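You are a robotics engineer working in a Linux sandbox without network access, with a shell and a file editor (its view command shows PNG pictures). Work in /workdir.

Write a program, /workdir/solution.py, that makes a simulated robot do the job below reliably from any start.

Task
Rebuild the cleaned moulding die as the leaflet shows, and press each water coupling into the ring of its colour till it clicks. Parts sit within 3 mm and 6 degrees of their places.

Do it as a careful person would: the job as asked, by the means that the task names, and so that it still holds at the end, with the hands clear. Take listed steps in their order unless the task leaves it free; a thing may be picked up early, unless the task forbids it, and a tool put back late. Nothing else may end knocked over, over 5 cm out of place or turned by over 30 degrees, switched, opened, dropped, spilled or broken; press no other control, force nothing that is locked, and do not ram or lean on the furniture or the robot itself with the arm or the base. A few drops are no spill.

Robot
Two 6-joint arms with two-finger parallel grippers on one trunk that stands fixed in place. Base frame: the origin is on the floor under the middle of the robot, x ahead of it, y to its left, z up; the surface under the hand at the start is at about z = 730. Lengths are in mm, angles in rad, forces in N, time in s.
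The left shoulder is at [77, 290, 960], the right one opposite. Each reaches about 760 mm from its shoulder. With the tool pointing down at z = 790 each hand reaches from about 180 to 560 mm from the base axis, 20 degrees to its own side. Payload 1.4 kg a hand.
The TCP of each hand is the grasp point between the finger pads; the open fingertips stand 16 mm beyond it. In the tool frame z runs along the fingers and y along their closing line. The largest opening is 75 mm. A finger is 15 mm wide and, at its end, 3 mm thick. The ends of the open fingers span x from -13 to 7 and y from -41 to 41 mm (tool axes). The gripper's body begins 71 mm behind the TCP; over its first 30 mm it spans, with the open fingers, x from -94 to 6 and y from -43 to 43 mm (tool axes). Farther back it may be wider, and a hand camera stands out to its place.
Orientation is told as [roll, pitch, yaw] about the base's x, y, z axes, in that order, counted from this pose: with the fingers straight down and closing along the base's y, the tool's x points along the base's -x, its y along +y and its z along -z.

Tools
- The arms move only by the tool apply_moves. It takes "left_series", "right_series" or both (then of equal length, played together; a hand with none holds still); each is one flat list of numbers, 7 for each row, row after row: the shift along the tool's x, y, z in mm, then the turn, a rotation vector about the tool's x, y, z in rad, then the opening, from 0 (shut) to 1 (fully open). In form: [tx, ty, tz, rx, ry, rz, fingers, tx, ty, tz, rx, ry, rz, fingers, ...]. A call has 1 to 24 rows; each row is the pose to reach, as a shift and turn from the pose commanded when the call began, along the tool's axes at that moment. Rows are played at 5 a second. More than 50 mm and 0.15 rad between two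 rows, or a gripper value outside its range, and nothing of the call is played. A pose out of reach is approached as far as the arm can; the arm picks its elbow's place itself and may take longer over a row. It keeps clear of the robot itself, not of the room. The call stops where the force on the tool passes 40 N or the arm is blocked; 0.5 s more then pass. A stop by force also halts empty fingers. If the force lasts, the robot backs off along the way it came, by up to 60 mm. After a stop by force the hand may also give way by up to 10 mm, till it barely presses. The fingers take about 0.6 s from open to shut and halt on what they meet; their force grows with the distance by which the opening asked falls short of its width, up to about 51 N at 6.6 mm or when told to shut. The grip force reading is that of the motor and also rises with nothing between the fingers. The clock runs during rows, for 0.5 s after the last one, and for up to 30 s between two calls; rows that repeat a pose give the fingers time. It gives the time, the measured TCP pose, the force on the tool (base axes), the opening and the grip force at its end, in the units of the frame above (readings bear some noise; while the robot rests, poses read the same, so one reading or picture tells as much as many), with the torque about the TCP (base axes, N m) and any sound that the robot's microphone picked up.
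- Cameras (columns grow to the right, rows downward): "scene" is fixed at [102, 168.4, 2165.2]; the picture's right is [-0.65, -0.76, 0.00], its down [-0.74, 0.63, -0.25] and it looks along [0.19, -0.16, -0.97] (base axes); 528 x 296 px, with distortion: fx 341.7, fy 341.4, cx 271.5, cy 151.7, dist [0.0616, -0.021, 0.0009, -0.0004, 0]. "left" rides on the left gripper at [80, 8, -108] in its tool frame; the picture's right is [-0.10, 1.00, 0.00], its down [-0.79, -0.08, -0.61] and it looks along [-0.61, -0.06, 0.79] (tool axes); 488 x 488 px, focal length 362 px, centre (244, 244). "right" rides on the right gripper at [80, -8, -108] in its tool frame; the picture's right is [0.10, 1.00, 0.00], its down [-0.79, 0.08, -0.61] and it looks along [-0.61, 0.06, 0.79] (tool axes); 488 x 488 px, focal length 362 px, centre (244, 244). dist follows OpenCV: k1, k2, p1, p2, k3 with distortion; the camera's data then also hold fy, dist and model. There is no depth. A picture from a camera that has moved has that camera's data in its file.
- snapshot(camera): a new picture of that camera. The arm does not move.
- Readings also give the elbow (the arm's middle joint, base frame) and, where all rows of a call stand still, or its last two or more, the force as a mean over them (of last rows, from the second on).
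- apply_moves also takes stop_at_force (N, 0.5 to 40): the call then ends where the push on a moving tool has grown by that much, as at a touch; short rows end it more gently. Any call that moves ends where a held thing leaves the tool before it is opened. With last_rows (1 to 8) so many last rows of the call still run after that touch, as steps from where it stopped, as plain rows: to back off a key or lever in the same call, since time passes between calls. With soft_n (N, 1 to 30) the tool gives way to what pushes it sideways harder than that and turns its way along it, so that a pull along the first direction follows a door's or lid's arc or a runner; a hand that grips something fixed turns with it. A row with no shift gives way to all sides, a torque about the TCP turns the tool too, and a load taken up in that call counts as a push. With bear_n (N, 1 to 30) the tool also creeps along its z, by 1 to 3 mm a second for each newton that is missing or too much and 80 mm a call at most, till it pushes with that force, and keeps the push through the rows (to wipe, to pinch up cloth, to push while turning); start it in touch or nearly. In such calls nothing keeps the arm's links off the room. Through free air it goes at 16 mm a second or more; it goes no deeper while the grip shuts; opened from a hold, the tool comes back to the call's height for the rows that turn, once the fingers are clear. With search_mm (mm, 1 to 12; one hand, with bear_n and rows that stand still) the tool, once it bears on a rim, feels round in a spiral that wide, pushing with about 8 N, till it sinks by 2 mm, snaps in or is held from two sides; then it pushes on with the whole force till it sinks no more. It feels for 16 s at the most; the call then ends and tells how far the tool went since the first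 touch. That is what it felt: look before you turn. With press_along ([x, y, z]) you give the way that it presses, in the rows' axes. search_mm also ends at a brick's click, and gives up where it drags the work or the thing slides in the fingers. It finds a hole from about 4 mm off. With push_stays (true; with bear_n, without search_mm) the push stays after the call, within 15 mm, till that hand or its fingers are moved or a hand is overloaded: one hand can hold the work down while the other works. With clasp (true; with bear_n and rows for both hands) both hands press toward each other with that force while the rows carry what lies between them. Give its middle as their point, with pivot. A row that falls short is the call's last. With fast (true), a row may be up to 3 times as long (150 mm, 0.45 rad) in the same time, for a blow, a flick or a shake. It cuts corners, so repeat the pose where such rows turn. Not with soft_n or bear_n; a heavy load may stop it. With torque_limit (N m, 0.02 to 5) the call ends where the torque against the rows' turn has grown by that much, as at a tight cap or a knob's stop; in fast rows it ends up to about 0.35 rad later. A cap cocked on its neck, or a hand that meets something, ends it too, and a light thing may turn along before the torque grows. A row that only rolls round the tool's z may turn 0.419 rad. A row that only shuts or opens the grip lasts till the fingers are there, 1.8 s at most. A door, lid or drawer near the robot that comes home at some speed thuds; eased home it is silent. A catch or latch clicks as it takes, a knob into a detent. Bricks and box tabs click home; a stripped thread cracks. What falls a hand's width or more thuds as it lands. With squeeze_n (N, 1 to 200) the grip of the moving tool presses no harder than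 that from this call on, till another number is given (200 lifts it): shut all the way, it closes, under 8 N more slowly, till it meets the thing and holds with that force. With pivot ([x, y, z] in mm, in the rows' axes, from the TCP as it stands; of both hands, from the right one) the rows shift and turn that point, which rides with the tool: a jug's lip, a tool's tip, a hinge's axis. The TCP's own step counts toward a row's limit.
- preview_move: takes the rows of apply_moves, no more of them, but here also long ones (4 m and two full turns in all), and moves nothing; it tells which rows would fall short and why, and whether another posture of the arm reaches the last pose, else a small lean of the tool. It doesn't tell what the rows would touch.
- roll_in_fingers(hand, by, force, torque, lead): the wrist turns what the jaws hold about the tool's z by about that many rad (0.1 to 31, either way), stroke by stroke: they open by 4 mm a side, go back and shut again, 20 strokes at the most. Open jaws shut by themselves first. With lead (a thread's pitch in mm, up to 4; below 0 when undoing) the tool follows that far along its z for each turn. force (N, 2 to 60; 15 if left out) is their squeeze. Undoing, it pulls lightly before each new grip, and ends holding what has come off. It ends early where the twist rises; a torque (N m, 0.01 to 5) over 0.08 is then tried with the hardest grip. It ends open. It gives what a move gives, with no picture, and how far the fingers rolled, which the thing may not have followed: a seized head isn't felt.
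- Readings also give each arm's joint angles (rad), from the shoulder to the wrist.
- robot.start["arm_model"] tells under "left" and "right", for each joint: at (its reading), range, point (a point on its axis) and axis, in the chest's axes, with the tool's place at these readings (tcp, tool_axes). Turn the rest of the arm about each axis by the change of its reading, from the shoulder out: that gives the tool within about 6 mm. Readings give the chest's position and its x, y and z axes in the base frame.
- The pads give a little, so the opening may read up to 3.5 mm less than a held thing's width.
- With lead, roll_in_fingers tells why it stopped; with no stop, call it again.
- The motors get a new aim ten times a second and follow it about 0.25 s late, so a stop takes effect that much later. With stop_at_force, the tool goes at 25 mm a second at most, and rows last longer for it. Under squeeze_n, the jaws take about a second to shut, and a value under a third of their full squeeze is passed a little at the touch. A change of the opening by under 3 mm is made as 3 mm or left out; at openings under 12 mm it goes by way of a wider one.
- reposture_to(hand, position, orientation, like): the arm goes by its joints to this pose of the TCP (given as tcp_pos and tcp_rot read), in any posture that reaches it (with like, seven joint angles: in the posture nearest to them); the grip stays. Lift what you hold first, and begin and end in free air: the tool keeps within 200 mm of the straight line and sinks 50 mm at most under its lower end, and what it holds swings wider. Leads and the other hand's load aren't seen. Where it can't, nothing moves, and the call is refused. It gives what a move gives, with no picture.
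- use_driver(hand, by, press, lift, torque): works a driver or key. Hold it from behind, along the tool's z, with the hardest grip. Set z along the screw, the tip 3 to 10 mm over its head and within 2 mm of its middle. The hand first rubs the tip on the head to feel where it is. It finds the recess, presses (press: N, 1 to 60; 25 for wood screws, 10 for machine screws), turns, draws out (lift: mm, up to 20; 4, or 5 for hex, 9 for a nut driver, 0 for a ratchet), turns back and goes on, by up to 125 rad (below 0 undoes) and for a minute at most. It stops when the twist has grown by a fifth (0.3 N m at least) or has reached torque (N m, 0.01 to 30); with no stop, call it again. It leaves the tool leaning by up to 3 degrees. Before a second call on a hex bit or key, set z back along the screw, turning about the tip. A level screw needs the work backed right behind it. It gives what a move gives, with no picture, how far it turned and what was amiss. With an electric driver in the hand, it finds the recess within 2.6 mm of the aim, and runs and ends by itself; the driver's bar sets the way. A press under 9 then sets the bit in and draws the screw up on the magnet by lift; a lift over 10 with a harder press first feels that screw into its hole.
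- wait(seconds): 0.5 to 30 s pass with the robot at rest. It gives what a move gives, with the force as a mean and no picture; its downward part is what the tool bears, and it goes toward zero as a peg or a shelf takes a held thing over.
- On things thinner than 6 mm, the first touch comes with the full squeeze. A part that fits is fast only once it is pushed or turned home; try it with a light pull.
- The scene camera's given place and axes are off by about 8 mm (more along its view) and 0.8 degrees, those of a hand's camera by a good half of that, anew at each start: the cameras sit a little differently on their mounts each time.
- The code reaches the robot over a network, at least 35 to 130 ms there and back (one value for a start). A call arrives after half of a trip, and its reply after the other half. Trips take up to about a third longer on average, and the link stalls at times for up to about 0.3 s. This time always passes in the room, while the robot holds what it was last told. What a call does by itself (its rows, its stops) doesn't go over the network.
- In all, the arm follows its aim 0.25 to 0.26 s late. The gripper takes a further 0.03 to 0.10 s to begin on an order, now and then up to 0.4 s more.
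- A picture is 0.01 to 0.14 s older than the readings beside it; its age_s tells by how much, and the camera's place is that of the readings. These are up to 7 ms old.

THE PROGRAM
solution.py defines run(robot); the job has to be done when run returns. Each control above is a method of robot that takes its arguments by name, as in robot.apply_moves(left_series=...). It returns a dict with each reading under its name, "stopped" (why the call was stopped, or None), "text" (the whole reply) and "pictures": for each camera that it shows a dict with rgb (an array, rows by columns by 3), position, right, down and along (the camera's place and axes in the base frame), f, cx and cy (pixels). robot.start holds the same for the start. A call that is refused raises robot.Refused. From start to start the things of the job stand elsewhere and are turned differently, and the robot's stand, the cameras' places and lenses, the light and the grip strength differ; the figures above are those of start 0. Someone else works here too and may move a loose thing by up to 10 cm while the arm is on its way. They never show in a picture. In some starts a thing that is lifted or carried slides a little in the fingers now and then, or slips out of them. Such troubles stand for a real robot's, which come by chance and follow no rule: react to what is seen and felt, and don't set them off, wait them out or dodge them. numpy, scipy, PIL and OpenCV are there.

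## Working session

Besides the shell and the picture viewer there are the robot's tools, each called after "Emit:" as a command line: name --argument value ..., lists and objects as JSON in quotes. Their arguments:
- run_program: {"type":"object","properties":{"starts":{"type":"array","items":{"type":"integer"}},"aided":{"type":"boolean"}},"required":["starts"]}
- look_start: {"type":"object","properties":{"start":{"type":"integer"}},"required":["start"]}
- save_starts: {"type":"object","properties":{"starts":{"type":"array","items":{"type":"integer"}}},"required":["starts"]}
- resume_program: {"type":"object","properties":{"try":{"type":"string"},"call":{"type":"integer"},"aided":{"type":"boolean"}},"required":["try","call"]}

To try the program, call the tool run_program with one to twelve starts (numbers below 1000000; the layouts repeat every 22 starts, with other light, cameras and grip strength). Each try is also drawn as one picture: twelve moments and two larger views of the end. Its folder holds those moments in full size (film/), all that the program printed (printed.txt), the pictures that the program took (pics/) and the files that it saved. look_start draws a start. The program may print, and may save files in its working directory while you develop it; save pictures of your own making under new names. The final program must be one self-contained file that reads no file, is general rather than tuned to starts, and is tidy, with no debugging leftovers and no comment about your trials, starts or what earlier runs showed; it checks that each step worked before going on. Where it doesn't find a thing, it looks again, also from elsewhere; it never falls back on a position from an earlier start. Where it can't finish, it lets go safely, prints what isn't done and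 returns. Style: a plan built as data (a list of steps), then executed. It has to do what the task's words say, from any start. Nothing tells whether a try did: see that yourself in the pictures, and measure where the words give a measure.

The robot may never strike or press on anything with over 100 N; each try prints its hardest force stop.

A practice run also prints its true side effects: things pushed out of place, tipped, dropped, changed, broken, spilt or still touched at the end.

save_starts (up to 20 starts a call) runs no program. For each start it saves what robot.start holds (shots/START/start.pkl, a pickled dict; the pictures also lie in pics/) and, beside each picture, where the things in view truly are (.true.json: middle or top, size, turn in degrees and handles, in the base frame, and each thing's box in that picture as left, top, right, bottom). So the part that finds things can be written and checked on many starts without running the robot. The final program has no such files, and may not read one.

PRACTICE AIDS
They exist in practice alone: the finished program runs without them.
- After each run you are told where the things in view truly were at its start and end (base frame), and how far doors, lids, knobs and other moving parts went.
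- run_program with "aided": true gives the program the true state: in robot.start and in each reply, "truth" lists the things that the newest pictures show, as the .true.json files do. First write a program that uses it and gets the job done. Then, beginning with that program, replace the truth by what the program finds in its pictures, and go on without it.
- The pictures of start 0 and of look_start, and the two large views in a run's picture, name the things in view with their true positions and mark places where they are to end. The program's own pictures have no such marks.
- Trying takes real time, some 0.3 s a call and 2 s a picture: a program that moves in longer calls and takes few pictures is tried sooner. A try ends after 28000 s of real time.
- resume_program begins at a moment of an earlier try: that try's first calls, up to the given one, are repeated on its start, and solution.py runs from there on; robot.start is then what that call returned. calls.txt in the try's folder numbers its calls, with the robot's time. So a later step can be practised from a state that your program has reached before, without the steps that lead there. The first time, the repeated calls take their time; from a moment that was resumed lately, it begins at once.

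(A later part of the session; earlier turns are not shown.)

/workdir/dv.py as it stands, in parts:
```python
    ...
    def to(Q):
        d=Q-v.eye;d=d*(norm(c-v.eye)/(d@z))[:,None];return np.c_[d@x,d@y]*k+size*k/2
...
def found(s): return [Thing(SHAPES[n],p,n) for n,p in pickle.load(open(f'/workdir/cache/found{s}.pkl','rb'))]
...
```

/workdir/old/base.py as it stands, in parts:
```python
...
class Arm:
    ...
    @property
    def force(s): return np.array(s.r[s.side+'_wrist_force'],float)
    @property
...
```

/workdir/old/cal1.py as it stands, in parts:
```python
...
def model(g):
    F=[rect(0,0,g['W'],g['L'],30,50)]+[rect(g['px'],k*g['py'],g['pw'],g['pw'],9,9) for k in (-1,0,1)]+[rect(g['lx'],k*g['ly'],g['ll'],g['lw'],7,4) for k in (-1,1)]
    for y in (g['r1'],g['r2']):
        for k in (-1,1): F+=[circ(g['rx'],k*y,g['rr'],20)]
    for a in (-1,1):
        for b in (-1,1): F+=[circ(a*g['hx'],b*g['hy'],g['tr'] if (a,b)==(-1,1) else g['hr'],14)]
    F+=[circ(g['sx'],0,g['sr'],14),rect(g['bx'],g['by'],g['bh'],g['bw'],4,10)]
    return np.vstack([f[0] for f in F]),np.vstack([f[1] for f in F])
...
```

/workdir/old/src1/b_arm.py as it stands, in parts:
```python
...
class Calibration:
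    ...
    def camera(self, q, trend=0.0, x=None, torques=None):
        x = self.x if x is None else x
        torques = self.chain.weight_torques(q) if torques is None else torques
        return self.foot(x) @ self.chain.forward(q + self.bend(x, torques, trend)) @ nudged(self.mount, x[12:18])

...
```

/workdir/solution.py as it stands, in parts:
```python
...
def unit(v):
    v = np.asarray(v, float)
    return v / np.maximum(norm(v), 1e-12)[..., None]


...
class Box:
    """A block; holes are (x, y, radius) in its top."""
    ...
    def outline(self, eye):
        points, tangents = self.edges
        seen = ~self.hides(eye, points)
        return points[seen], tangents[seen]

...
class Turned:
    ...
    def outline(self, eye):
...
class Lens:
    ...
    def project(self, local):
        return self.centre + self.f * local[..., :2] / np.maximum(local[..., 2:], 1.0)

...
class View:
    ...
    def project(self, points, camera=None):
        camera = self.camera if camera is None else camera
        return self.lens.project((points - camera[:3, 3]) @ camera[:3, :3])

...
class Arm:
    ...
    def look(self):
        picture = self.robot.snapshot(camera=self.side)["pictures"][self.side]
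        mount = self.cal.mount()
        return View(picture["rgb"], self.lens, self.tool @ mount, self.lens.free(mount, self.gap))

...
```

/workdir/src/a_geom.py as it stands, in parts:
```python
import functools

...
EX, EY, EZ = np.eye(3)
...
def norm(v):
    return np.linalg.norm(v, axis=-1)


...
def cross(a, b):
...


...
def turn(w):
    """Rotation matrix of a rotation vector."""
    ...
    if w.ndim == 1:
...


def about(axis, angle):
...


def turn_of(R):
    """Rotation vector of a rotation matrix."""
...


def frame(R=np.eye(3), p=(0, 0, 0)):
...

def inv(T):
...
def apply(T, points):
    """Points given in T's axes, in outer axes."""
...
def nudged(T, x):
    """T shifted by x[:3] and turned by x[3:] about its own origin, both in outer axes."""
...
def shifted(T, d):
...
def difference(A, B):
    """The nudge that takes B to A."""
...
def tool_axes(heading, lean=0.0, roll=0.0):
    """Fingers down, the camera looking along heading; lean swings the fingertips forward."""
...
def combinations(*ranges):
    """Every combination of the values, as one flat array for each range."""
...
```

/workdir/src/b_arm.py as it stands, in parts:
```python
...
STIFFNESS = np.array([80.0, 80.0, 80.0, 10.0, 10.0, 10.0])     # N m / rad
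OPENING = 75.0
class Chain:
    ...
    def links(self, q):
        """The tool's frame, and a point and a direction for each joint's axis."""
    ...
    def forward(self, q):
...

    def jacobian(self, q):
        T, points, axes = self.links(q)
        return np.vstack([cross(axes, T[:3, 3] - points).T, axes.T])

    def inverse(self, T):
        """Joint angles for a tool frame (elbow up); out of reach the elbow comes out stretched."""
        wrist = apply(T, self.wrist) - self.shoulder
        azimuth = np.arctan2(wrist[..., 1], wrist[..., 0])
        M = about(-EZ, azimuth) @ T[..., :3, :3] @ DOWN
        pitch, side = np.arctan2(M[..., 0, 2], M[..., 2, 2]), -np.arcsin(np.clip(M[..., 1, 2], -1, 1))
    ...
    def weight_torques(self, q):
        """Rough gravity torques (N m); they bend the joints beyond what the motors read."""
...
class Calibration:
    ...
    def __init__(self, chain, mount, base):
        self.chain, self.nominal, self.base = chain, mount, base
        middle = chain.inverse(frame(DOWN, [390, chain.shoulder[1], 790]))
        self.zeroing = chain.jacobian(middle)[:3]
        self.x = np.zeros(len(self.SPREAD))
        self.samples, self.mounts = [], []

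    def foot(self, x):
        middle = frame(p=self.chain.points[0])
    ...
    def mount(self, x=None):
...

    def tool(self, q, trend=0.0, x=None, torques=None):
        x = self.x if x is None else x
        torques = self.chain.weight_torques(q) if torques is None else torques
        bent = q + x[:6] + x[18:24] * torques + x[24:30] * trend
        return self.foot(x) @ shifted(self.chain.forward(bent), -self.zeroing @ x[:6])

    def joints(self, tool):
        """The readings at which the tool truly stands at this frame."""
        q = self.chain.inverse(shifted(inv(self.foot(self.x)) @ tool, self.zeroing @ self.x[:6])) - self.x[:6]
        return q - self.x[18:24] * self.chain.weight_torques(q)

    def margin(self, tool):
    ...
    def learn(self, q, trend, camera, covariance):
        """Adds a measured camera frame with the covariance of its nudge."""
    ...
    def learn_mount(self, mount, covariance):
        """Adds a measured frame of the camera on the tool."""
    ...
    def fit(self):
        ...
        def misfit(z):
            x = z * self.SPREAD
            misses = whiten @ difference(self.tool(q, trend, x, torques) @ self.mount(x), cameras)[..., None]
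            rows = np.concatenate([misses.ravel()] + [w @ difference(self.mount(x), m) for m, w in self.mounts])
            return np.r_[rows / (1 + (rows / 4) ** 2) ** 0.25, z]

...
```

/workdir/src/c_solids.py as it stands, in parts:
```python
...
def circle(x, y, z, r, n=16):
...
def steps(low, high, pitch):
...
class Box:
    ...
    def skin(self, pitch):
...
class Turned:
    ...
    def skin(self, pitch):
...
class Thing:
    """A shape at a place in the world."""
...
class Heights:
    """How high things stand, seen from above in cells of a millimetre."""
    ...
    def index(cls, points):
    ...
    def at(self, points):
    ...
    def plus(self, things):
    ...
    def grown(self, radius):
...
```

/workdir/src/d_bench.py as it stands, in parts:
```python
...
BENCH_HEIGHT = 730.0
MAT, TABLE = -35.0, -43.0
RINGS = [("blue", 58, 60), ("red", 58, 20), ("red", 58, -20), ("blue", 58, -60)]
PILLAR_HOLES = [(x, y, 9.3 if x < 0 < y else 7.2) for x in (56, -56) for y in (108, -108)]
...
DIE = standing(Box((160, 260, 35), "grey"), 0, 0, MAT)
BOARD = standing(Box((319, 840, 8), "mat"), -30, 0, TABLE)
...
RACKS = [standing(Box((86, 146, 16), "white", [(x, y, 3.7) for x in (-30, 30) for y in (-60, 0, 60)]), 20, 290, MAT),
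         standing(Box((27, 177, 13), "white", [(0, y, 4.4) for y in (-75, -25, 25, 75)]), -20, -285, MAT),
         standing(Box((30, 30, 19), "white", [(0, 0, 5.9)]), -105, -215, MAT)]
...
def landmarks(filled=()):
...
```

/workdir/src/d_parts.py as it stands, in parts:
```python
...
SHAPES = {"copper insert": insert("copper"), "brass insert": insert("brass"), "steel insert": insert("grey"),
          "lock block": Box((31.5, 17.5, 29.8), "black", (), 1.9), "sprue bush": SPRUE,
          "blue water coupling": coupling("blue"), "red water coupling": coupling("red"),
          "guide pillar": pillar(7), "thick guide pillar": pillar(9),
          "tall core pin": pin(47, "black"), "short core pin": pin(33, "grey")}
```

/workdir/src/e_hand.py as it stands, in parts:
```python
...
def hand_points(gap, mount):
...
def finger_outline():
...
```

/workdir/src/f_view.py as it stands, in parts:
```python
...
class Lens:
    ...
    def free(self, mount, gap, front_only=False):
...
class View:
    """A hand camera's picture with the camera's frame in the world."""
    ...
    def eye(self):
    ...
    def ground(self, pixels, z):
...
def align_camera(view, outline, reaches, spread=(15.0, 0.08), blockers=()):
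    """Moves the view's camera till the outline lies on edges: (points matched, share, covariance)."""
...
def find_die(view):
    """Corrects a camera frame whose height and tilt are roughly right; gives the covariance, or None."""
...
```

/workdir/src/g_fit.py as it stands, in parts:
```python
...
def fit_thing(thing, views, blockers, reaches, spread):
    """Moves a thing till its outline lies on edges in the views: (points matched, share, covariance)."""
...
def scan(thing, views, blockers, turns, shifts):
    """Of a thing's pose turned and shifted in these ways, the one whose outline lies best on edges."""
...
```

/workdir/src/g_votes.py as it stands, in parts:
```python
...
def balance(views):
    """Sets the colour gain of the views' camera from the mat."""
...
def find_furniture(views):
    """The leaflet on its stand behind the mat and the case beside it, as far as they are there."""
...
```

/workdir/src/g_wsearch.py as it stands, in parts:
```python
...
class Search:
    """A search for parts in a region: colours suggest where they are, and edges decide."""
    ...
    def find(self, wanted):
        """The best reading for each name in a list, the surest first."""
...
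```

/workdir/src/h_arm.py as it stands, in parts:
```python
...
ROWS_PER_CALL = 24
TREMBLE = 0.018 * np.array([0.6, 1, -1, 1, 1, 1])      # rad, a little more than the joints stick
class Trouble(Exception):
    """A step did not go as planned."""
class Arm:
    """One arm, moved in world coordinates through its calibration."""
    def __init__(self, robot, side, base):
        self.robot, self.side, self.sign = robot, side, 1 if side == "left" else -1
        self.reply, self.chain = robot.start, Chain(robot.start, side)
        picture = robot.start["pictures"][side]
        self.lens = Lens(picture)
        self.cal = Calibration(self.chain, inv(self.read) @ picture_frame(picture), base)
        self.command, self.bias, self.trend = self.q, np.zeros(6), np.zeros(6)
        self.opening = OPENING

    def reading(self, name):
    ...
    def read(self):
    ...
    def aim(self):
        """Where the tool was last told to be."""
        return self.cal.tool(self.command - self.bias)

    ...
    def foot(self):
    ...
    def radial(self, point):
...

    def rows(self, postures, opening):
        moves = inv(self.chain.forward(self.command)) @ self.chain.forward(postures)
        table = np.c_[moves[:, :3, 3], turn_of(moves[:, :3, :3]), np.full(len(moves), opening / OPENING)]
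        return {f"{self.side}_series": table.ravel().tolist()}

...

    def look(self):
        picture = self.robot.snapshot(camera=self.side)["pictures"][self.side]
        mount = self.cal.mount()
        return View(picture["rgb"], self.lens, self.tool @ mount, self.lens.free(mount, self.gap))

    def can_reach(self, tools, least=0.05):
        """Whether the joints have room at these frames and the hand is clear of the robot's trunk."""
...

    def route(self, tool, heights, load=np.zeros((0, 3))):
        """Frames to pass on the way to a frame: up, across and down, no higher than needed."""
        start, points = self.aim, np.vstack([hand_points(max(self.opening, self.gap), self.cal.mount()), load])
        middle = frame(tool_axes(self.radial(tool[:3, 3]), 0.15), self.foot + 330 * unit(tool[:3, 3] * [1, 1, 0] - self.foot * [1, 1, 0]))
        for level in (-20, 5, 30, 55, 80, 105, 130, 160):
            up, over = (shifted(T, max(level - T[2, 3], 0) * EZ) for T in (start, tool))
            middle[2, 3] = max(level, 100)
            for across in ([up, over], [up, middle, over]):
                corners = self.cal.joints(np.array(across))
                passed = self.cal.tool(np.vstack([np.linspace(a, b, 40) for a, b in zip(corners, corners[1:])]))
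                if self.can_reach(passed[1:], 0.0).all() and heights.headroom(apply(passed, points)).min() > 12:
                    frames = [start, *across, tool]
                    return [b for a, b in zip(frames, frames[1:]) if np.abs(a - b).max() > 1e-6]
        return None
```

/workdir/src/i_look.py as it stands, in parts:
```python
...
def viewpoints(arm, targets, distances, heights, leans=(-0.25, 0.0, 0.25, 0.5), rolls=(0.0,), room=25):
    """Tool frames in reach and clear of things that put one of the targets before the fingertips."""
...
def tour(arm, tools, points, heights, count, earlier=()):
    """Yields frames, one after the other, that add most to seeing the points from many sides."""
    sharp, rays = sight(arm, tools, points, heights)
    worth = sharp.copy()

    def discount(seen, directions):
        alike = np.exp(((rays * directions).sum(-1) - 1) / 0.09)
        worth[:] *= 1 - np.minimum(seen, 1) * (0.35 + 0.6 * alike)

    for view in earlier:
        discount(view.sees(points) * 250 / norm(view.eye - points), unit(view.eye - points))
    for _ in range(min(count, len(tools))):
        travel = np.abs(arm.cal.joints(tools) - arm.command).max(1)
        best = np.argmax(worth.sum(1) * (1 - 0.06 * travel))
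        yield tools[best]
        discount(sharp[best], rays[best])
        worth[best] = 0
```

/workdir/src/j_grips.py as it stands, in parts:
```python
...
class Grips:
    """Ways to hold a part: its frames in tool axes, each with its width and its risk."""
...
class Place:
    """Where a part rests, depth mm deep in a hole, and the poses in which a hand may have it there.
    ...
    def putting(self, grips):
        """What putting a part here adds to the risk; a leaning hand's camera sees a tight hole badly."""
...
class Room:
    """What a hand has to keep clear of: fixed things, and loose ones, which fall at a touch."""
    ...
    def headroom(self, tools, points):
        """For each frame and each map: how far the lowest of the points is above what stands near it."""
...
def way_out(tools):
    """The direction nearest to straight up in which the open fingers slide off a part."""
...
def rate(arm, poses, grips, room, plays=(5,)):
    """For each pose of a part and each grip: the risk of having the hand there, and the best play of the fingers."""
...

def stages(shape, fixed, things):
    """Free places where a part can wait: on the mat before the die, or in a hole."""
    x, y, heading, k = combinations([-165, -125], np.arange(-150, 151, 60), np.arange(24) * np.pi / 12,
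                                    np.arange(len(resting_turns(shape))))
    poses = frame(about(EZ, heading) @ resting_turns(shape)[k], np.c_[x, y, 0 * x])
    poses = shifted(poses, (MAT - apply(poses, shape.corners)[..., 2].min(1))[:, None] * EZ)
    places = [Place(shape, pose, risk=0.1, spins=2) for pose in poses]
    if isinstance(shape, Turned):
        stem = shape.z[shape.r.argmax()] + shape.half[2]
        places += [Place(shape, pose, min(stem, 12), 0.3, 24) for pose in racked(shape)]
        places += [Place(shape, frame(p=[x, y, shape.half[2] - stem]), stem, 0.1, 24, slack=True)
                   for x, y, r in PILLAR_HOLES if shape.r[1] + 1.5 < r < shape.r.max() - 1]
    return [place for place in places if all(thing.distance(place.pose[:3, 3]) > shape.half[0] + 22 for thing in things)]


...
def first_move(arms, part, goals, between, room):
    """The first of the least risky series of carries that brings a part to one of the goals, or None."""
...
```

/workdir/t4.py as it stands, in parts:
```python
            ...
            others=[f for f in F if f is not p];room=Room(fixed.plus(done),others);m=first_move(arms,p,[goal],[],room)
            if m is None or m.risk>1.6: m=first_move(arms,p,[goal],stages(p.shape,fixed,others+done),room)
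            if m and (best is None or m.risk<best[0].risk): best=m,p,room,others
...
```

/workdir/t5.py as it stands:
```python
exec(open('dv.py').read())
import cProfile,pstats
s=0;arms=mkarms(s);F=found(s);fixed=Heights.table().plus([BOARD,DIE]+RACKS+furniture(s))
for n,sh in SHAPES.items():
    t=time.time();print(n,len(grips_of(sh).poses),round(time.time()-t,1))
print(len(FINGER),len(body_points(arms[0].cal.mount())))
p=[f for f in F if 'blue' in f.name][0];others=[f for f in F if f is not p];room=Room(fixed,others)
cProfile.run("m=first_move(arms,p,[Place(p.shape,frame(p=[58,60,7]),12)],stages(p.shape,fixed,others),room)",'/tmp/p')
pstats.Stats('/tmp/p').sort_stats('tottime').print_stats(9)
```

```bash
cd /workdir; python3 - <<'E'
p='src/b_arm.py';s=open(p).read()
s=s.replace('''    def jacobian(self, q):
        T, points, axes = self.links(q)
        return np.vstack([cross(axes, T[:3, 3] - points).T, axes.T])
''','''    def jacobian(self, q):
        T, points, axes = self.links(q)
        return np.vstack([cross(axes, T[:3, 3] - points).T, axes.T])

    def give(self, q, point):
        """How far (rad) the joints give under a newton that hangs on a point of the tool."""
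        T, points, axes = self.links(q)
        return cross(axes, apply(T, point)[..., None, :] - points)[..., 2] * 1e-3 / STIFFNESS
''')
s=s.replace('''        self.samples, self.mounts = [], []
''','''        self.samples, self.mounts = [], []
        self.local = np.eye(4)      # what the latest picture adds to the model, for the moves that follow it
''')
s=s.replace('''    def tool(self, q, trend=0.0, x=None, torques=None):
        x = self.x if x is None else x
        torques = self.chain.weight_torques(q) if torques is None else torques
        bent = q + x[:6] + x[18:24] * torques + x[24:30] * trend
        return self.foot(x) @ shifted(self.chain.forward(bent), -self.zeroing @ x[:6])
''','''    def model(self, q, trend, torques, x):
        bent = q + x[:6] + x[18:24] * torques + x[24:30] * trend
        return self.foot(x) @ shifted(self.chain.forward(bent), -self.zeroing @ x[:6])

    def tool(self, q, trend=0.0):
        return self.local @ self.model(q, trend, self.chain.weight_torques(q), self.x)
''')
s=s.replace('''        q = self.chain.inverse(shifted(inv(self.foot(self.x)) @ tool, self.zeroing @ self.x[:6])) - self.x[:6]
        return q - self.x[18:24] * self.chain.weight_torques(q)
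''','''        true = inv(self.local @ self.foot(self.x)) @ tool
        q = self.chain.inverse(shifted(true, self.zeroing @ self.x[:6])) - self.x[:6]
        return q - self.x[18:24] * self.chain.weight_torques(q)
''')
s=s.replace("difference(self.tool(q, trend, x, torques) @ self.mount(x), cameras)","difference(self.model(q, trend, torques, x) @ self.mount(x), cameras)")
open(p,'w').write(s)

p='src/h_arm.py';s=open(p).read()
s=s.replace('''        self.command, self.bias, self.trend = self.q, np.zeros(6), np.zeros(6)
        self.opening = OPENING
''','''        self.posture = self.command = self.q            # where the joints should be, and what they are told
        self.trim, self.trend = np.zeros(6), np.zeros(6)
        self.force, self.point = 0.0, np.zeros(3)       # the upward force (N) that a point of the tool exerts
        self.opening = OPENING
''')
s=s.replace("return self.cal.tool(self.command - self.bias)","return self.cal.tool(self.posture)")
i=s.index("    def rows(");j=s.index("    def look(")
s=s[:i]+'''    def rows(self, commands):
        moves = inv(self.chain.forward(self.command)) @ self.chain.forward(commands)
        table = np.c_[moves[:, :3, 3], turn_of(moves[:, :3, :3]), np.full(len(moves), self.opening / OPENING)]
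        return {f"{self.side}_series": table.ravel().tolist()}

    def play(self, postures, force=None, **options):
        """Goes through joint postures, one a row, while the force changes evenly; gives the replies' text."""
        postures, force, text = np.asarray(postures), self.force if force is None else force, ""
        forces = np.linspace(self.force, force, len(postures) + 1)[1:, None]
        commands = postures + self.trim + forces * self.chain.give(postures, self.point)
        self.force, self.posture = force, postures[-1]
        for part in np.split(commands, range(ROWS_PER_CALL, len(commands), ROWS_PER_CALL)):
            before = self.q
            self.reply = self.robot.apply_moves(**self.rows(part), **options)
            self.command, text = part[-1], text + self.reply["text"]
            self.trend = np.clip(self.trend + (self.q - before) / 0.003, -1, 1)
            if self.reply["stopped"] or "out of reach" in self.reply["text"]:
                reason = self.reply["stopped"] or "fell short"
                self.resync()
                raise Trouble(f"the {self.side} arm: {reason}")
        return text

    def resync(self):
        """Makes the commanded pose the measured one."""
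        self.reply = self.robot.reposture_to(
            hand=self.side, position=self.reading("tcp_pos").tolist(), orientation=self.reading("tcp_rot").tolist(),
            like=self.reading("joint angles").tolist())
        self.posture = self.command = self.q
        self.force, self.trim = 0.0, np.zeros(6)

    def way(self, start, end, pace):
        """Postures along a line in joint space, at most pace mm apart."""
        ends = self.chain.forward(np.linspace(start, end, 9))
        moves = difference(ends[1:], ends[:-1])
        count = 8 * max(norm(moves[:, :3]).max() / pace, norm(moves[:, 3:]).max() / 0.12)
        return np.linspace(start, end, int(max(count, np.abs(end - start).max() / 0.13)) + 2)[1:]

    def line(self, start, end, pace):
        """Postures along a straight line between two frames."""
        move = difference(end, start)
        count = int(max(norm(move[:3]) / pace, norm(move[3:]) / 0.08)) + 1
        return self.cal.joints(nudged(start, np.arange(1, count + 1)[:, None] / count * move))

    def slide(self, tool, pace=5.0, force=None, **options):
        """Moves along a straight line."""
        return self.play(self.line(self.aim, tool, pace), force, **options)

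    def go(self, tool, heights, load=np.zeros((0, 3))):
        """Travels to a frame over whatever stands in the way; False if no way is found."""
        for frames in self.routes(tool, heights, load):
            up, *across, down = frames[1:]
            postures = [*self.line(frames[0], up, 20)]
            for q in self.cal.joints(np.array(across)):
                postures += [postures[-1], *self.way(postures[-1], q, 25 if len(load) else 40)]
            postures += [postures[-1]] * 2 + [*self.line(across[-1], down, 15)] + [self.cal.joints(down)] * 2
            some = np.array(postures)[np.linspace(0, len(postures) - 1, 12).astype(int)]
            if "fall short" not in self.robot.preview_move(**self.rows(some))["text"]:
                self.trim = np.zeros(6)
                self.play(postures)
                return True
        return False

    def tremble(self, tool):
        """Comes to rest at a frame with a dying shake, which frees the joints from their friction."""
        swings = np.repeat(np.linspace(1, 0, 10) * (-1.0) ** np.arange(10), 2)
        self.play(np.vstack([self.line(self.aim, tool, 15)[:-1], self.cal.joints(tool) + swings[:, None] * TREMBLE]))
        self.trend = np.zeros(6)

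    def miss(self, point):
        """What a point of the tool lacks of being where it should be."""
        return apply(self.aim, point) - apply(self.tool, point)

    def make_up(self, nudge):
        """Tells the joints that much more from now on."""
        self.trim = self.trim + self.cal.joints(nudged(self.aim, nudge)) - self.posture

    def settle(self, tool, point):
        """Brings a point of the tool exactly to where this frame has it."""
        self.tremble(tool)
        for _ in range(2):
            if norm(self.miss(point) * [1, 1, 0.2]) > 0.8:
                self.make_up(difference(tool, self.tool) * [1, 1, 0.7, 0.7, 0.7, 0.7])
                self.tremble(tool)

    def grip(self, opening, rows=4, **options):
        self.opening = float(np.clip(opening, 0, OPENING))
        return self.play([self.posture] * rows, **options)

'''+s[j:]
i=s.index("    def route(")
s=s[:i]+'''    def routes(self, tool, heights, load):
        """Yields frames to pass on the way to a frame: up, across and down, no higher than needed."""
        start, points = self.aim, np.vstack([hand_points(max(self.opening, self.gap), self.cal.mount()), load])
        heights, bearing = heights.grown(8), (self.radial(start[:3, 3]) + self.radial(tool[:3, 3])) / 2
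        middle = frame(tool_axes(bearing, 0.15), self.foot + 330 * (turn(bearing * EZ) @ EX))
        for level in (-20, 5, 30, 50, 70, 90, 110, 135, 160):
            up, over = (shifted(T, max(level - T[2, 3], 0) * EZ) for T in (start, tool))
            middle[2, 3] = max(level, 100)
            for across in ([up, over], [up, middle, over]):
                corners = self.cal.joints(np.array(across))
                passed = self.cal.tool(np.vstack([np.linspace(a, b, 50) for a, b in zip(corners, corners[1:])]))
                needed = np.interp(np.min([norm(passed[:, :3, 3] - T[:3, 3]) for T in (start, tool)], 0), [3, 30], [-99, 14])
                if self.can_reach(passed[3:], 0.0).all() and (heights.headroom(apply(passed, points)) > needed).all():
                    yield [start, *across, tool]
'''
open(p,'w').write(s)
s=open('src/i_look.py').read().replace("arm.command","arm.posture");open('src/i_look.py','w').write(s)
E
cat p1 p2 | grep -v 'water co\? \[.*[ r]r[23]\.' | cut -c1-200 | awk '/== 7/{f=1} /== 10/{f=0} /== 16/{f=1} f'
```

```text
== 7 [-419. -322.  182.]
brass insert [135. 381. -21.] l r2.67 lean+0.56 roll-0.14 w44+9 ->[-165, -90, -20]^ | r r0.82 lean+0.26 roll+0.00 w44+9 ->[0, -60, 0]^ 24.9s
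== 16 [-367. -418.  185.]
```

```bash
cd /workdir; python3 - <<'E'
p='src/h_arm.py';s=open(p).read()
i=s.index("                needed = ");j=s.index("                    yield [start")
s=s[:i]+"                if self.can_reach(passed[3:], 0.0).all() and heights.headroom(apply(passed, points)).min() > 13:\n"+s[j:]
s=s.replace('''        return View(picture["rgb"], self.lens, self.tool @ mount, self.lens.free(mount, self.gap))
''','''        view = View(picture["rgb"], self.lens, self.tool @ mount, self.lens.free(mount, self.gap))
        view.readings = self.q, self.trend
        return view
''')
open(p,'w').write(s)
p='src/d_parts.py';s=open(p).read()
s+='''

def weight(shape):
    """Roughly, in newtons."""
    if isinstance(shape, Box):
        return 8e-5 * np.prod(2 * shape.half)
    return 8e-5 * np.pi * np.diff(shape.z) @ (shape.r[1:] * shape.r[:-1])
'''
open(p,'w').write(s)
E
cat > src/k_bench.py <<'E'


# ------------------------------------------------------ keeping track of things

class Bench:
    """What is known of the things on the bench."""

    def __init__(self):
        self.furniture, self.loose, self.fitted = [], [], []
        self.ground = Heights.table().plus([BOARD, DIE] + RACKS)

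    def things(self, without=None):
        return [DIE] + RACKS + self.furniture + [part for part in self.loose + self.fitted if part is not without]

    def heights(self, without=None):
        return self.ground.plus([part for part in self.loose + self.fitted if part is not without])

    def room(self, without=None):
        return Room(self.ground.plus(self.fitted), [part for part in self.loose if part is not without])

    def align(self, view, roughly, blockers):
        """Sets a view's camera right by the landmarks in it: (points matched, covariance)."""
        guess = view.camera
        reaches, spread = ((8, 6, 4, 3, 2, 2), (3.0, 0.01)) if roughly else ((3, 2, 2), (0.7, 0.002))
        count, share, covariance = align_camera(view, landmarks([part.middle for part in self.fitted]), reaches, spread, blockers)
        if count > 60 and share > 0.55:
            return count, covariance
        view.camera = guess
        return 0, None

    def look(self, arm, load=None):
        """Takes a picture, and corrects the arm's calibration by it."""
        arm.cal.local = np.eye(4)
        view, blockers = arm.look(), self.things(load and load.part)
        if load:
            self.align(view, True, blockers + [Thing(load.part.shape, arm.tool @ load.held)])
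        else:
            count, covariance = self.align(view, True, blockers)
            if count:
                arm.cal.learn(*view.readings, view.camera, covariance)
            if count < 150:
                view.camera = arm.tool @ arm.cal.mount()
                self.align(view, False, blockers)
        arm.cal.local = view.camera @ inv(arm.tool @ arm.cal.mount())
        return view

    def confirm(self, part, view):
        """Whether a view shows a loose part about where it should be; if so, its pose is set right."""
        others, upright = self.things(part), isinstance(part.shape, Turned) and part.pose[2, 2] > 0.995
        x, y = combinations(steps(-6, 6, 1), steps(-6, 6, 1))
        turns = about(EZ, [0] if upright else steps(-0.3, 0.3, 0.075))
        seen, share = best_fit(part, view, others, turns, np.c_[x, y, 0 * x], [4, 4, 0.4, 0.012, 0.012, 0.1])
        if share > 0.5:
            part.pose = seen
        return share > 0.5

    def standing_out(self, part, place, view):
        """How far a part that was put in a hole is above its place, or None if it is not seen there."""
        shifts = steps(-2, place.depth + 1, 0.7)[:, None] * EZ
        seen, share = best_fit(part, view, self.things(part), np.eye(3)[None], shifts, [0.5, 0.5, 3, 0.015, 0.015, 0.02])
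        if share < 0.5:
            return None
        part.pose = seen
        return seen[2, 3] - place.pose[2, 3]


def best_fit(thing, view, others, turns, shifts, spread):
    """The better of two fits, from the thing's pose and from the best of a scan: (pose, share of edges seen)."""
    fits = []
    for pose in (thing.pose, scan(thing, [view], others, turns, shifts)):
        trial = Thing(thing.shape, pose)
        count, share, _ = fit_thing(trial, [view], others, (5, 4, 3, 2, 2), spread)
        fits.append((trial.pose, share * min(1, count / 30)))
    return max(fits, key=lambda fit: fit[1])


class Load:
    """A part in a hand: its frame in tool axes, and the width at which it is held."""

    def __init__(self, part, held, width):
        self.part, self.held, self.width = part, held, width

    @property
    def points(self):
        return apply(self.held, self.part.shape.skin(6.0))

    @property
    def tip(self):
        return apply(self.held, -self.part.shape.half[2] * EZ)

    def measure(self, arm, view):
        """Finds how the part sits between the fingers; False if the view does not show it."""
        mount = arm.cal.mount()
        close = View(view.rgb, arm.lens, mount, arm.lens.free(mount, arm.gap, True))
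        x, z = combinations(steps(-4, 4, 1), steps(-2, 2, 2))
        held, share = best_fit(Thing(self.part.shape, self.held), close, [], about(EY, steps(-0.1, 0.1, 0.05)),
                               np.c_[x, 0 * x, z], [2.5, 0.4, 1.2, 0.01, 0.04, 0.01])
        if share > 0.45:
            self.held = held
        return share > 0.45
E
cat > src/l_job.py <<'E'


# -------------------------------------------------------------------- the job

@dataclass(frozen=True)
class Step:
    """A part goes depth mm deep into the hole at (x, y), whose mouth is at the given height."""

    name: str
    x: float
    y: float
    depth: float
    mouth: float = 0.0
    click: bool = False


PLAN = [*(Step(f"{metal} insert", 0, y, 15) for metal, y in (("copper", 60), ("steel", 0), ("brass", -60))),
        *(Step("short core pin", -12, y, 15, 15) for y in (-60, 0, 60)),
        *(Step("tall core pin", 12, y, 15, 15) for y in (-60, 0, 60)),
        *(Step("lock block", 0, y, 15) for y in (108, -108)),
        Step("sprue bush", -54, 0, 18),
        *(Step(f"{colour} water coupling", x, y, 12, click=True) for colour, x, y in RINGS),
        *(Step("thick guide pillar" if r > 8 else "guide pillar", x, y, 20) for x, y, r in PILLAR_HOLES)]

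# Views of the die that calibrate an arm: distance, heading, lean and roll of the hand.
FIRST_LOOKS = [(400, 0.3, 0.3, 0), (300, 1.1, 0.1, 0.25), (280, 0.5, 0.55, 0), (290, -0.8, 0.1, -0.3),
               (270, -0.5, 0.5, 0.3), (280, 0.2, -0.15, 0), (280, 1.0, 0.3, -0.35)]
TIPS = np.array([1.0, 0, 10])


def unexplored():
    """Heights that allow for anything on the bench and for the leaflet behind it."""
    x, y = (corner + np.arange(size) for corner, size in zip(Heights.CORNER, Heights.SIZE))
    leaflet = np.minimum(TABLE + (x[:, None] - 115) * 1.96, 230) * (np.abs(y) < 330)
    return Heights(np.maximum(45, leaflet).astype(np.float32))


class Job:
    def __init__(self, robot):
        self.base = frame(p=[-428, -20, TABLE - BENCH_HEIGHT])
        self.arms = [Arm(robot, side, self.base) for side in ("left", "right")]
        self.bench, self.active, self.views = Bench(), self.arms[1], []
        self.explored = False

    # Getting about

    def heights(self, without=None):
        return self.bench.heights(without) if self.explored else unexplored()

    def park(self):
        arm, self.active = self.active, None
        if arm:
            arm.go(arm.cal.base @ frame(tool_axes(0.5 * arm.sign, 0.1), [280, 470 * arm.sign, 930]), self.heights())

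    def go(self, arm, tool, load=None):
        """Moves an arm to a frame, with the other one out of its way; False if no way is found."""
        if self.active is not arm:
            self.park()
        self.active = arm
        return arm.go(tool, self.heights(load.part), load.points) if load else arm.go(tool, self.heights())

    # Looking

    def calibrate(self, arm):
        """Learns from pictures of the die where the arm and its camera truly are."""
        arm.cal.base, views, target = self.base, [], 15 * arm.sign * EY
        for distance, heading, lean, roll in FIRST_LOOKS * 2:
            if len(arm.cal.samples) == len(FIRST_LOOKS):
                break
            tools = viewpoints(arm, target, distance + steps(-40, 40, 40), self.heights(), steps(-0.2, 0.6, 0.1),
                               [roll * arm.sign], 30 if views else 45)
            wanted = tool_axes(arm.radial(target) + heading * arm.sign, lean, roll * arm.sign)
            unlike = norm(turn_of(tools[:, :3, :3] @ wanted.T))
            unlike += np.abs(norm(apply(tools, arm.cal.mount()[:3, 3]) - target) - distance) / 200
            if not any(self.go(arm, tool) for tool in tools[np.argsort(unlike)[:4]]):
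                continue
            view = arm.look()
            guess, covariance = view.camera, find_die(view)
            if covariance is None:
                continue
            if not self.views + views:
                error, spot = view.camera @ inv(guess), view.ground(view.lens.centre, 0)
                arm.cal.base = (frame(turn(turn_of(error[:3, :3]) * EZ), spot)
                                @ frame(p=-apply(inv(error), spot) * [1, 1, 0]) @ self.base)
            arm.cal.learn(*view.readings, view.camera, covariance)
            views.append(view)
        if len(views) < 4:
            raise Trouble(f"the {arm.side} camera does not find the die")
        fingers = View(np.mean([view.rgb for view in views], 0), arm.lens, arm.cal.mount(), np.ones(arm.lens.size, np.float32))
        covariance = align_camera(fingers, finger_outline(), (8, 5, 3, 2, 2), (3, 0.01))[2]
        arm.cal.learn_mount(fingers.camera, covariance)
        self.base = arm.cal.foot(arm.cal.x)
        return views

    def look_over(self, arm, x, y, count, distances):
        """Pictures of the bench at these spots, from many sides."""
        spots = np.c_[x, y, 0 * x]
        spots[:, 2] = self.bench.ground.at(spots) + 10
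        tools = viewpoints(arm, spots[::len(spots) // 35 + 1], distances, self.heights())
        return [self.bench.look(arm) for tool in tour(arm, tools, spots, self.bench.heights(), count) if self.go(arm, tool)]

    def survey(self):
        """Calibrates both arms and finds all the parts."""
        for arm in self.arms:
            views = self.calibrate(arm)
            x, y = combinations(np.arange(-220, 215, 30), np.arange(-30, 520, 30) * arm.sign)
            beside = (np.abs(x) > 80) | (np.abs(y) > 130)
            views += self.look_over(arm, x[beside], y[beside], 12, [270, 340])
            arm.cal.local = np.eye(4)
            for view in views:
                view.camera = arm.cal.tool(*view.readings) @ arm.cal.mount()
                self.bench.align(view, False, self.bench.things())
            balance(views)
            self.views += views
        bench = self.bench
        bench.furniture = find_furniture(self.views)
        bench.ground = bench.ground.plus(bench.furniture)
        bench.loose = Search(self.views, bench.things(), [-226, -540], [250, 540]).find([step.name for step in PLAN])
        self.explored = True

    def search_near(self, arm, spot, lost):
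        """Looks afresh at the bench round a spot, where a part is no longer as it was."""
        bench, reach = self.bench, 130
        x, y = combinations(*[c + steps(-reach, reach, 26) for c in spot[:2]])
        near = (np.hypot(x - spot[0], y - spot[1]) < reach) & (x > -230) & (x < 215)
        views = self.look_over(arm, x[near], y[near], 6, [220, 290])
        bench.loose.remove(lost)
        found = Search(views, bench.things(), np.maximum(spot[:2] - reach - 20, [-230, -600]), spot[:2] + reach + 20).find([lost.name])
        bench.loose += [part for part in found if part.merit > 0.5]

    # Carrying

    def clear_above(self, arm, tool, direction, least, load=None):
        """The nearest frame back along a direction at which the hand can shake without touching anything."""
        points = hand_points(arm.opening, arm.cal.mount())
        points = np.vstack([hand_points(load.width, arm.cal.mount()), load.points]) if load else points
        tools = shifted(tool, steps(least, least + 90, 3)[:, None] * direction)
        clear = self.heights(load and load.part).grown(6).headroom(apply(tools, points)) > 9
        return tools[clear.argmax() if clear.any() else -1]

    def take(self, part, move):
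        """Picks a part up; None if it turns out not to be as the move assumes."""
        arm, before = move.arm, part.pose
        arm.opening = min(move.width + 2 * move.play, OPENING)
        hover = self.clear_above(arm, move.tool, way_out(move.tool), 25)
        if not self.go(arm, hover):
            raise Trouble(f"no way to the {part.name}")
        if not self.bench.confirm(part, self.bench.look(arm)):
            self.search_near(arm, part.middle, part)
            return None
        if norm(difference(part.pose, before) * [1, 1, 1, 20, 20, 20]) > 3.5:
            return None
        hover, tool = part.pose @ inv(before) @ np.array([hover, move.tool])
        arm.settle(hover, TIPS)
        arm.slide(tool, 4)
        for _ in range(2):
            if norm(arm.miss(TIPS)) > 1.5:
                arm.make_up(np.r_[arm.miss(TIPS), 0, 0, 0])
                arm.play([arm.posture] * 2)
        shift = apply(inv(arm.tool), part.middle) - move.held[:3, 3]
        load = Load(part, shifted(move.held, shift * [1, 0, 1]), move.width)
        arm.grip(0, 3)
        if not -4.5 < arm.gap - move.width < 2.5:
            arm.grip(move.width + 2 * move.play)
            arm.slide(hover, 8)
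            return None
        arm.point = load.held[:3, 3]
        arm.play([arm.posture] * 2, weight(part.shape))
        arm.slide(shifted(tool, (hover[2, 3] - tool[2, 3]) * EZ), 6)
        return load

    def choose_put(self, arm, load, places, room):
        """The place and the tool's frame there that suit the way a part is held; it may be let go early."""
        grips, options = Grips([load.held], [load.width], [0]), []
        for place in places:
            i, early = combinations(np.arange(len(place.poses)), [0, 1.5, 3] + [5, 8] * (place.depth > 0))
            poses = shifted(place.poses[i], early[:, None] * EZ)
            tools = poses @ inv(load.held)
            risks = rate(arm, poses, grips, room)[0][:, 0] + place.putting(grips)[i, 0] + 0.12 * early
            risks += 0.15 * np.abs(arm.cal.joints(tools) - arm.posture).max(1)
            options.append((risks.min(), place, tools[risks.argmin()]))
        return min(options, key=lambda option: option[0])

    def bring(self, arm, load, place):
        """Brings a part to rest just above a place: (the place, the tool's frame there)."""
        room, part = self.bench.room(load.part), load.part
        for looks in range(5):
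            risk, place, tool = self.choose_put(arm, load, [place], room)
            if np.isinf(risk):
                risk, place, tool = self.choose_put(arm, load, stages(part.shape, self.bench.things(part)), room)
            if np.isinf(risk):
                raise Trouble(f"no place for the {part.name} as it is held")
            hover = self.clear_above(arm, tool, EZ, place.depth + 9, load)
            off = difference(hover, arm.tool)
            if looks and norm(off[:2]) < 5 and norm(off[3:]) < 0.08 or looks == 4:
                break
            if looks and norm(off[:2]) < 15 and norm(off[3:]) < 0.2:
                arm.slide(shifted(hover, max(arm.aim[2, 3] - hover[2, 3], 0) * EZ))
            elif not self.go(arm, shifted(hover, max(70 - (hover @ arm.cal.mount())[2, 3], 0) * EZ), load):
                raise Trouble(f"no way with the {part.name}")
            load.measure(arm, self.bench.look(arm, load))
        arm.settle(hover, load.tip)
        return place, tool

    def enter(self, arm, load, tool, depth):
        """Feels a part into the mouth of a hole; whether it went in."""
        mouth, entry = apply(tool, load.tip)[2] + depth, shifted(tool, (depth - 8) * EZ)
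        arm.slide(entry, 3)
        for radius in (2.5, 4, 5.5, 7, 0):
            if apply(arm.tool, load.tip)[2] < mouth - 3.8:
                return True
            ring = circle(0, 0, -1.5, radius, 10)[0]
            arm.play(arm.cal.joints(shifted(entry, np.vstack([ring, ring[:1], [0, 0, -1.5]]))))
        return False

    def press(self, arm, tool):
        """Pushes straight down, harder and harder, till it clicks."""
        clicked = False
        for force in (8, 14, 20, 26, 32):
            clicked = clicked or "click" in arm.play([arm.posture] * 4, -force)
        arm.play([arm.posture] * 10, 0.0)
        return clicked

    def put(self, arm, load, place, click):
        """Puts a part down and lets go: the place that it went to."""
        wanted = place
        place, tool = self.bring(arm, load, place)
        if place.depth and not place.slack:
            if not self.enter(arm, load, tool, place.depth):
                arm.slide(shifted(tool, (place.depth + 9) * EZ))
                return None
        arm.slide(shifted(tool, -2 * EZ), 3)
        arm.play([arm.posture] * 3, -1.0 if place.depth else 0.0)
        if click and place is wanted:
            self.press(arm, tool)
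        load.part.pose = shifted(tool @ load.held, (place.pose[2, 3] - (tool @ load.held)[2, 3]) * EZ) if not place.slack else place.pose
        arm.grip(load.width + 10, 3)
        arm.play([arm.posture], 0.0)
        arm.slide(self.clear_above(arm, tool, way_out(tool), 30), 6)
        arm.play([arm.posture])
        return place

    # The steps

    def seat(self, step):
        """The place at which a step's part belongs; a pin's hole is where its insert has come to lie."""
        shape, spot = SHAPES[step.name], np.array([step.x, step.y, step.mouth], float)
        for part in self.bench.fitted:
            holes = [apply(part.pose, [x, y, part.shape.half[2]]) for x, y, _ in getattr(part.shape, "holes", ())]
            spot = next((hole for hole in holes if norm(hole - spot) < 4), spot)
        return Place(shape, frame(p=spot + (shape.half[2] - step.depth) * EZ), step.depth)

    def choose_move(self, name, seat):
        """The part of this name that is easiest to bring to a seat, and its first move."""
        bench, options = self.bench, []
        for staged in (False, True):
            for part in [part for part in bench.loose if part.name == name]:
                between = stages(part.shape, bench.things(part)) if staged else []
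                move = first_move(self.arms, part, [seat], between, bench.room(part))
                options += [(part, move)] if move else []
            if any(move.risk < 1.7 for _, move in options):
                break
        return min(options, key=lambda option: option[1].risk, default=(None, None))

    def fit(self, step):
        """Carries out one step; whether its part is seen in its place."""
        bench, seat = self.bench, self.seat(step)
        for _ in range(10):
            part, move = self.choose_move(step.name, seat)
            if not move:
                return False
            try:
                load = self.take(part, move)
                if not load:
                    continue
                place = None
                for _ in range(3):
                    place = place or self.put(move.arm, load, move.place, step.click and move.place is seat)
                if not place:
                    raise Trouble(f"the {part.name} does not go in")
            except Trouble as trouble:
                print(trouble)
                return None
            view = bench.look(move.arm)
            if place is seat:
                height = bench.standing_out(part, seat, view)
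                if height is not None and height < 2:
                    bench.loose.remove(part)
                    bench.fitted.append(part)
                    return True
                if height is None:
                    self.search_near(move.arm, part.middle, part)
            elif not bench.confirm(part, view):
                self.search_near(move.arm, part.middle, part)
        return False


def run(robot):
    job = Job(robot)
    job.survey()
    for step in PLAN:
        done = job.fit(step)
        if not done:
            print("not done:", step.name)
        if done is None:
            return
    job.park()
E
sed -i 's/^import functools/import functools\nfrom dataclasses import dataclass/' src/a_geom.py
sed -i 's/def stages(shape, fixed, things)/def stages(shape, things)/' src/j_grips.py; sed -i 's/stages(p.shape,fixed,/stages(p.shape,/g' t4.py t5.py
cat p1 p2 | grep -v 'water co\? \[.*[ r]r[23]\.' | cut -c1-200 | awk '/== 7/{f=1} /== 10/{f=0} /== 16/{f=1} f'
```

```text
== 7 [-419. -322.  182.]
brass insert [135. 381. -21.] l r2.67 lean+0.56 roll-0.14 w44+9 ->[-165, -90, -20]^ | r r0.82 lean+0.26 roll+0.00 w44+9 ->[0, -60, 0]^ 24.9s
short core p [-118.  474.  -37.] l r3.67 lean-0.49 roll+0.00 w12+9 ->[-12, -60, 16]^ 2.7s
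lock block [-105. -350.  -20.] r r1.70 lean-0.26 roll+0.00 w32+9 ->[-165, -30, -20]^ | l r0.81 lean-0.00 roll+0.00 w18+9 ->[0, 108, 0]^ 33.6s
sprue bush [113. -57. -19.] r r1.40 lean+0.52 roll-0.00 w28+9 ->[-54, 0, -2]^ 0.3s
red water coupling NONE [ 150. -170.  -36.] -0.13
guide pillar [  24. -158.    1.] l r1.60 lean+0.65 roll+0.00 w16+9 ->[56, 108, 16]^ 16.2s
== 8 [-369. -216.  184.]
short core p [124. 300. -29.] l r5.46 lean+0.27 roll+0.00 w7+6 ->[-125, 150, -29]_ | l r3.69 lean-0.52 roll+0.00 w12+9 ->[-12, -60, 16]^ 4.6s
== 16 [-367. -418.  185.]
guide pillar [  26. -283.    2.] l r1.55 lean+0.66 roll+0.00 w16+9 ->[56, 108, 16]^ 7.9s
thick guide  [ 155. -172.   -7.] r r1.55 lean+0.66 roll+0.00 w20+9 ->[-56, 108, 16]^ 0.8s
== 17 [-368. -219.  183.]
short core pin NONE [150. 111. -37.] 0.02
red water coupling NONE [  42. -445.  -34.] -0.0
guide pillar [ 194. -358.  -33.] r r4.06 lean+0.46 roll+0.00 w16+9 ->[-165, 150, -25]_ | l r2.88 lean-0.52 roll+0.00 w16+9 ->[-56, -108, 16]^ 9.0s
== 18 [-368. -273.  182.]
copper inser [142. 152. -23.] l r1.33 lean+0.38 roll-0.15 w44+9 ->[0, 60, 0]^ 0.2s
```

```bash
cd /workdir; cat > dev_tail.py <<'E'


# ===== dev tail
import pickle,time,glob,traceback,re
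np.set_printoptions(precision=1,suppress=True,linewidth=200)
LOG=open('log.txt','w');SHEET=[];RECS=[];ST=dict(call=0,t=0,pic=0,tag='',job=None,step=0,truth=None);T0=time.time()
def note(*a): print(f"[{ST['call']} {ST['t']:.0f}s]",*a,file=LOG,flush=True)
class Spy:
    def __init__(s,r): s.r=r;s.start=r.start
    def __getattr__(s,n):
        def f(**k):
            ST['call']+=1;r=getattr(s.r,n)(**k);ST['t']=r.get('time',ST['t'])
            if n=='snapshot': ST['pic']=ST['call'];ST['truth']=r.get('truth')
            t=r['text']
            if n=='preview_move':
                if 'fall short' in t: note('PREVIEW',t[:260].replace('\n',' '))
            elif r.get('stopped') or re.search('click|thud|sound|reach|crack',t): note('TEXT',n,r.get('stopped'),'|',' '.join(l for l in t.split('\n') if not re.match('(left|right)_|chest|time',l))[:300])
            ST['last']=r if n!='preview_move' and n!='snapshot' else ST.get('last')
            return r
        return f
def _crop(v,c,size,k):
    z=unit(c-v.eye);x=unit(cross(z,v.camera[:3,1]));y=cross(z,x);t=(np.arange(int(size*k))-size*k/2)/k
    im=cv2.remap(v.rgb,v.project(c+t[None,:,None]*x+t[:,None,None]*y).astype(np.float32),None,cv2.INTER_CUBIC)
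    return (255*(im/255.)**.7).astype(np.uint8),lambda Q:np.c_[(d:=(Q-v.eye)*(norm(c-v.eye)/((Q-v.eye)@z))[:,None])@x,d@y]*k+size*k/2
def shot(thing,view,text):
    size=max(60,2.6*thing.shape.reach);im,to=_crop(view,thing.middle,size,160/size);im=cv2.resize(im,(160,160))
    for p in np.rint(to(thing.outline(view.eye)[0][::2])).astype(int):
        if 0<=p[0]<160 and 0<=p[1]<160: im[p[1],p[0]]=(0,255,0)
    cv2.putText(im,text,(2,11),0,.38,(255,255,0));SHEET.append(im)
def wrapf(owner,name,after=None,before=None):
    f=owner[name] if isinstance(owner,dict) else getattr(owner,name)
    def g(*a,**k):
        b=before(*a,**k) if before else None
        r=f(*a,**k)
        if after: after(r,b,*a,**k)
        return r
    if isinstance(owner,dict): owner[name]=g
    else: setattr(owner,name,g)
def _bf(r,b,thing,view,*a):
    d=difference(r[0],thing.pose);note('  fit',ST['tag'],'pic',ST['pic'],f'share {r[1]:.2f}','d',d[:3],np.degrees(d[3:]),'at',r[0][:3,3]);shot(Thing(thing.shape,r[0]),view,f"{ST['pic']} {ST['tag']} {r[1]:.2f}")
    RECS.append(dict(tag=ST['tag'],pic=ST['pic'],camera=view.camera,prior=thing.pose,fit=r[0],share=r[1],name=next(n for n,s in SHAPES.items() if s is thing.shape),side=ST['job'].active.side,gap=ST['job'].active.gap,mount=ST['job'].active.cal.mount(),truth=ST['truth']))
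wrapf(globals(),'best_fit',_bf)
for _o,_n,_t in ((Bench,'confirm','see'),(Bench,'standing_out','seat'),(Load,'measure','hand')): wrapf(_o,_n,before=lambda *a,_t=_t,**k:ST.update(tag=_t))
wrapf(Bench,'align',lambda r,b,s,v,rough,bl:ST['job'].explored and note('  align',rough,r[0],'moved',apply(v.camera@inv(b),g:=v.ground([244,200],0) if v.eye[2]>40 else v.eye)-g),lambda s,v,*a:v.camera)
wrapf(Arm,'settle',lambda r,b,s,tool,p:note('  settled',s.miss(p),'calls',ST['call']-b),lambda *a:ST['call'])
wrapf(Arm,'slide',lambda r,b,s,tool,*a,**k:note('  slid to',tool[:3,3],'miss',s.miss(TIPS),'F',s.reading('wrist_force')))
wrapf(Arm,'grip',lambda r,b,s,o,*a,**k:note('  grip',round(o,1),'gap',s.gap,'N',s.reading('grip_force'),'miss',s.miss(TIPS)))
wrapf(Arm,'play',lambda r,b,s,p,force=None,**k:force is not None and force<-2 and note('  push',force,'miss',s.miss(TIPS),'F',s.reading('wrist_force'),'click' in r))
wrapf(Arm,'go',lambda r,*a,**k:r or note('  NO ROUTE',a[2][:3,3]))
wrapf(Job,'enter',lambda r,b,s,arm,load,tool,depth:note('  enter',r,'rings',ST['call']-b-1,'tip above bottom',(apply(arm.tool,load.tip)-apply(tool,load.tip)),'of',depth),lambda *a:ST['call'])
wrapf(Job,'take',lambda r,*a:note(' took',bool(r)),lambda s,p,m:note(' TAKE',p.name,p.middle,f"up{p.pose[2,2]:.2f} {m.arm.side} risk {m.risk:.2f} lean {np.arcsin(-m.tool[2,0]):+.2f} roll {m.tool[2,1]:+.2f} w{m.width:.0f}+{m.play:.0f} held",m.held[:3,3],'->',m.place.pose[:3,3],round(m.place.pose[2,2])))
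wrapf(Job,'bring',lambda r,b,s,arm,load,place:note('  brought',r[0].pose[:3,3],f'lean {np.arcsin(-r[1][2,0]):+.2f}','early',round((r[1]@load.held)[2,3]-r[0].pose[2,3],1)))
wrapf(Job,'search_near',lambda r,b,s,arm,spot,lost:note(' SEARCHED',lost.name,spot,[(p.middle.round(1).tolist(),round(float(getattr(p,'merit',0)),2)) for p in s.bench.loose if p.name==lost.name]))
def dump(job):
    T=lambda L:[(t.name,t.pose,2*t.shape.half) for t in L];b=job.bench
    return dict(step=ST['step'],call=ST['call'],t=ST['t'],loose=T(b.loose),fitted=T(b.fitted),furn=T(b.furniture),active=job.active and job.active.side,start={k:v for k,v in ST['start'].items()},
        arms=[dict(cal={k:v for k,v in vars(a.cal).items() if k!='chain'},gain=a.lens.gain,**{k:v for k,v in vars(a).items() if k not in('robot','cal','chain','lens','reply')}) for a in job.arms])
def restore(robot,c):
    now=robot.start;robot.start=c['start'];ST['start']=c['start'];job=Job(robot);b=job.bench;b.furniture=[Thing(Box(z,'grey'),p,n) for n,p,z in c['furn']];b.ground=b.ground.plus(b.furniture)
    b.loose,b.fitted=([Thing(SHAPES[n],p,n) for n,p,z in c[k]] for k in('loose','fitted'));job.explored=True;job.active=None
    for a,d in zip(job.arms,c['arms']):
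        d=dict(d);vars(a.cal).update(d.pop('cal'));a.lens.gain=d.pop('gain');vars(a).update(d);a.reply=now if 'left_tcp_pos' in now else robot.wait(seconds=.5)
        if a.side==c['active']: job.active=a
    ST.update(step=c['step'],call=c['call']);return job
def run(robot):
    robot=Spy(robot);res=[]
    try:
        if RESUME: job=ST['job']=restore(robot,pickle.load(open(RESUME,'rb')))
        else:
            ST['start']=dict(robot.start);job=ST['job']=Job(robot);job.survey()
            note('found',len(job.bench.loose),[(p.name,p.middle.round().tolist(),round(float(p.merit),2)) for p in job.bench.loose if p.merit<.66],'real',round(time.time()-T0))
        for i,step in enumerate(PLAN):
            if i<ST['step'] or ONLY and i not in ONLY: continue
            ST['step']=i;pickle.dump(dump(job),open(f"ck{i}_{ST['call']}.pkl",'wb'));note('STEP',i,step.name,step.x,step.y,'real',round(time.time()-T0))
            d=job.fit(step);res.append('+' if d else f'[{i}]');note('RESULT',d)
            if d is None: break
        job.park()
    except Exception:
        note(traceback.format_exc());print(traceback.format_exc()[-400:])
    print(''.join(res),'real',round(time.time()-T0))
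    S=SHEET+[np.zeros((160,160,3),np.uint8)]*(-len(SHEET)%10)
    for k in range(0,len(S),60): cv2.imwrite(f'sheet{k//60}.jpg',np.vstack([np.hstack(S[i:i+10]) for i in range(k,min(k+60,len(S)),10)])[...,::-1])
    pickle.dump(RECS,open('recs.pkl','wb'))
E
cat > mk.sh <<'E'
#!/bin/sh
# mk.sh 'ONLY list' 'RESUME path'
cd /workdir; { cat src/[a-w]_*.py; echo; echo "ONLY=${1:-None};RESUME=${2:-None}"; cat dev_tail.py; } > solution.py; python3 -m py_compile solution.py && (python3 -m pyflakes solution.py 2>/dev/null | head)
E
chmod +x mk.sh; ./mk.sh '[0,3,6,9,11,12,16]'
cat p1 p2 | grep -v 'water co\? \[.*[ r]r[23]\.' | cut -c1-200 | awk '/== 9/{f=1} /== 10/{f=0} /== 18/{f=1} f'
```

```text
== 9 [-369. -317.  183.]
== 18 [-368. -273.  182.]
copper inser [142. 152. -23.] l r1.33 lean+0.38 roll-0.15 w44+9 ->[0, 60, 0]^ 0.2s
== 19 [-369. -417.  186.]
lock block [  22. -418.  -20.] r r1.67 lean+0.26 roll-0.00 w18+9 ->[-165, -90, -20]^ | l r0.78 lean-0.00 roll+0.00 w32+9 ->[0, 108, 0]^ 33.6s
```

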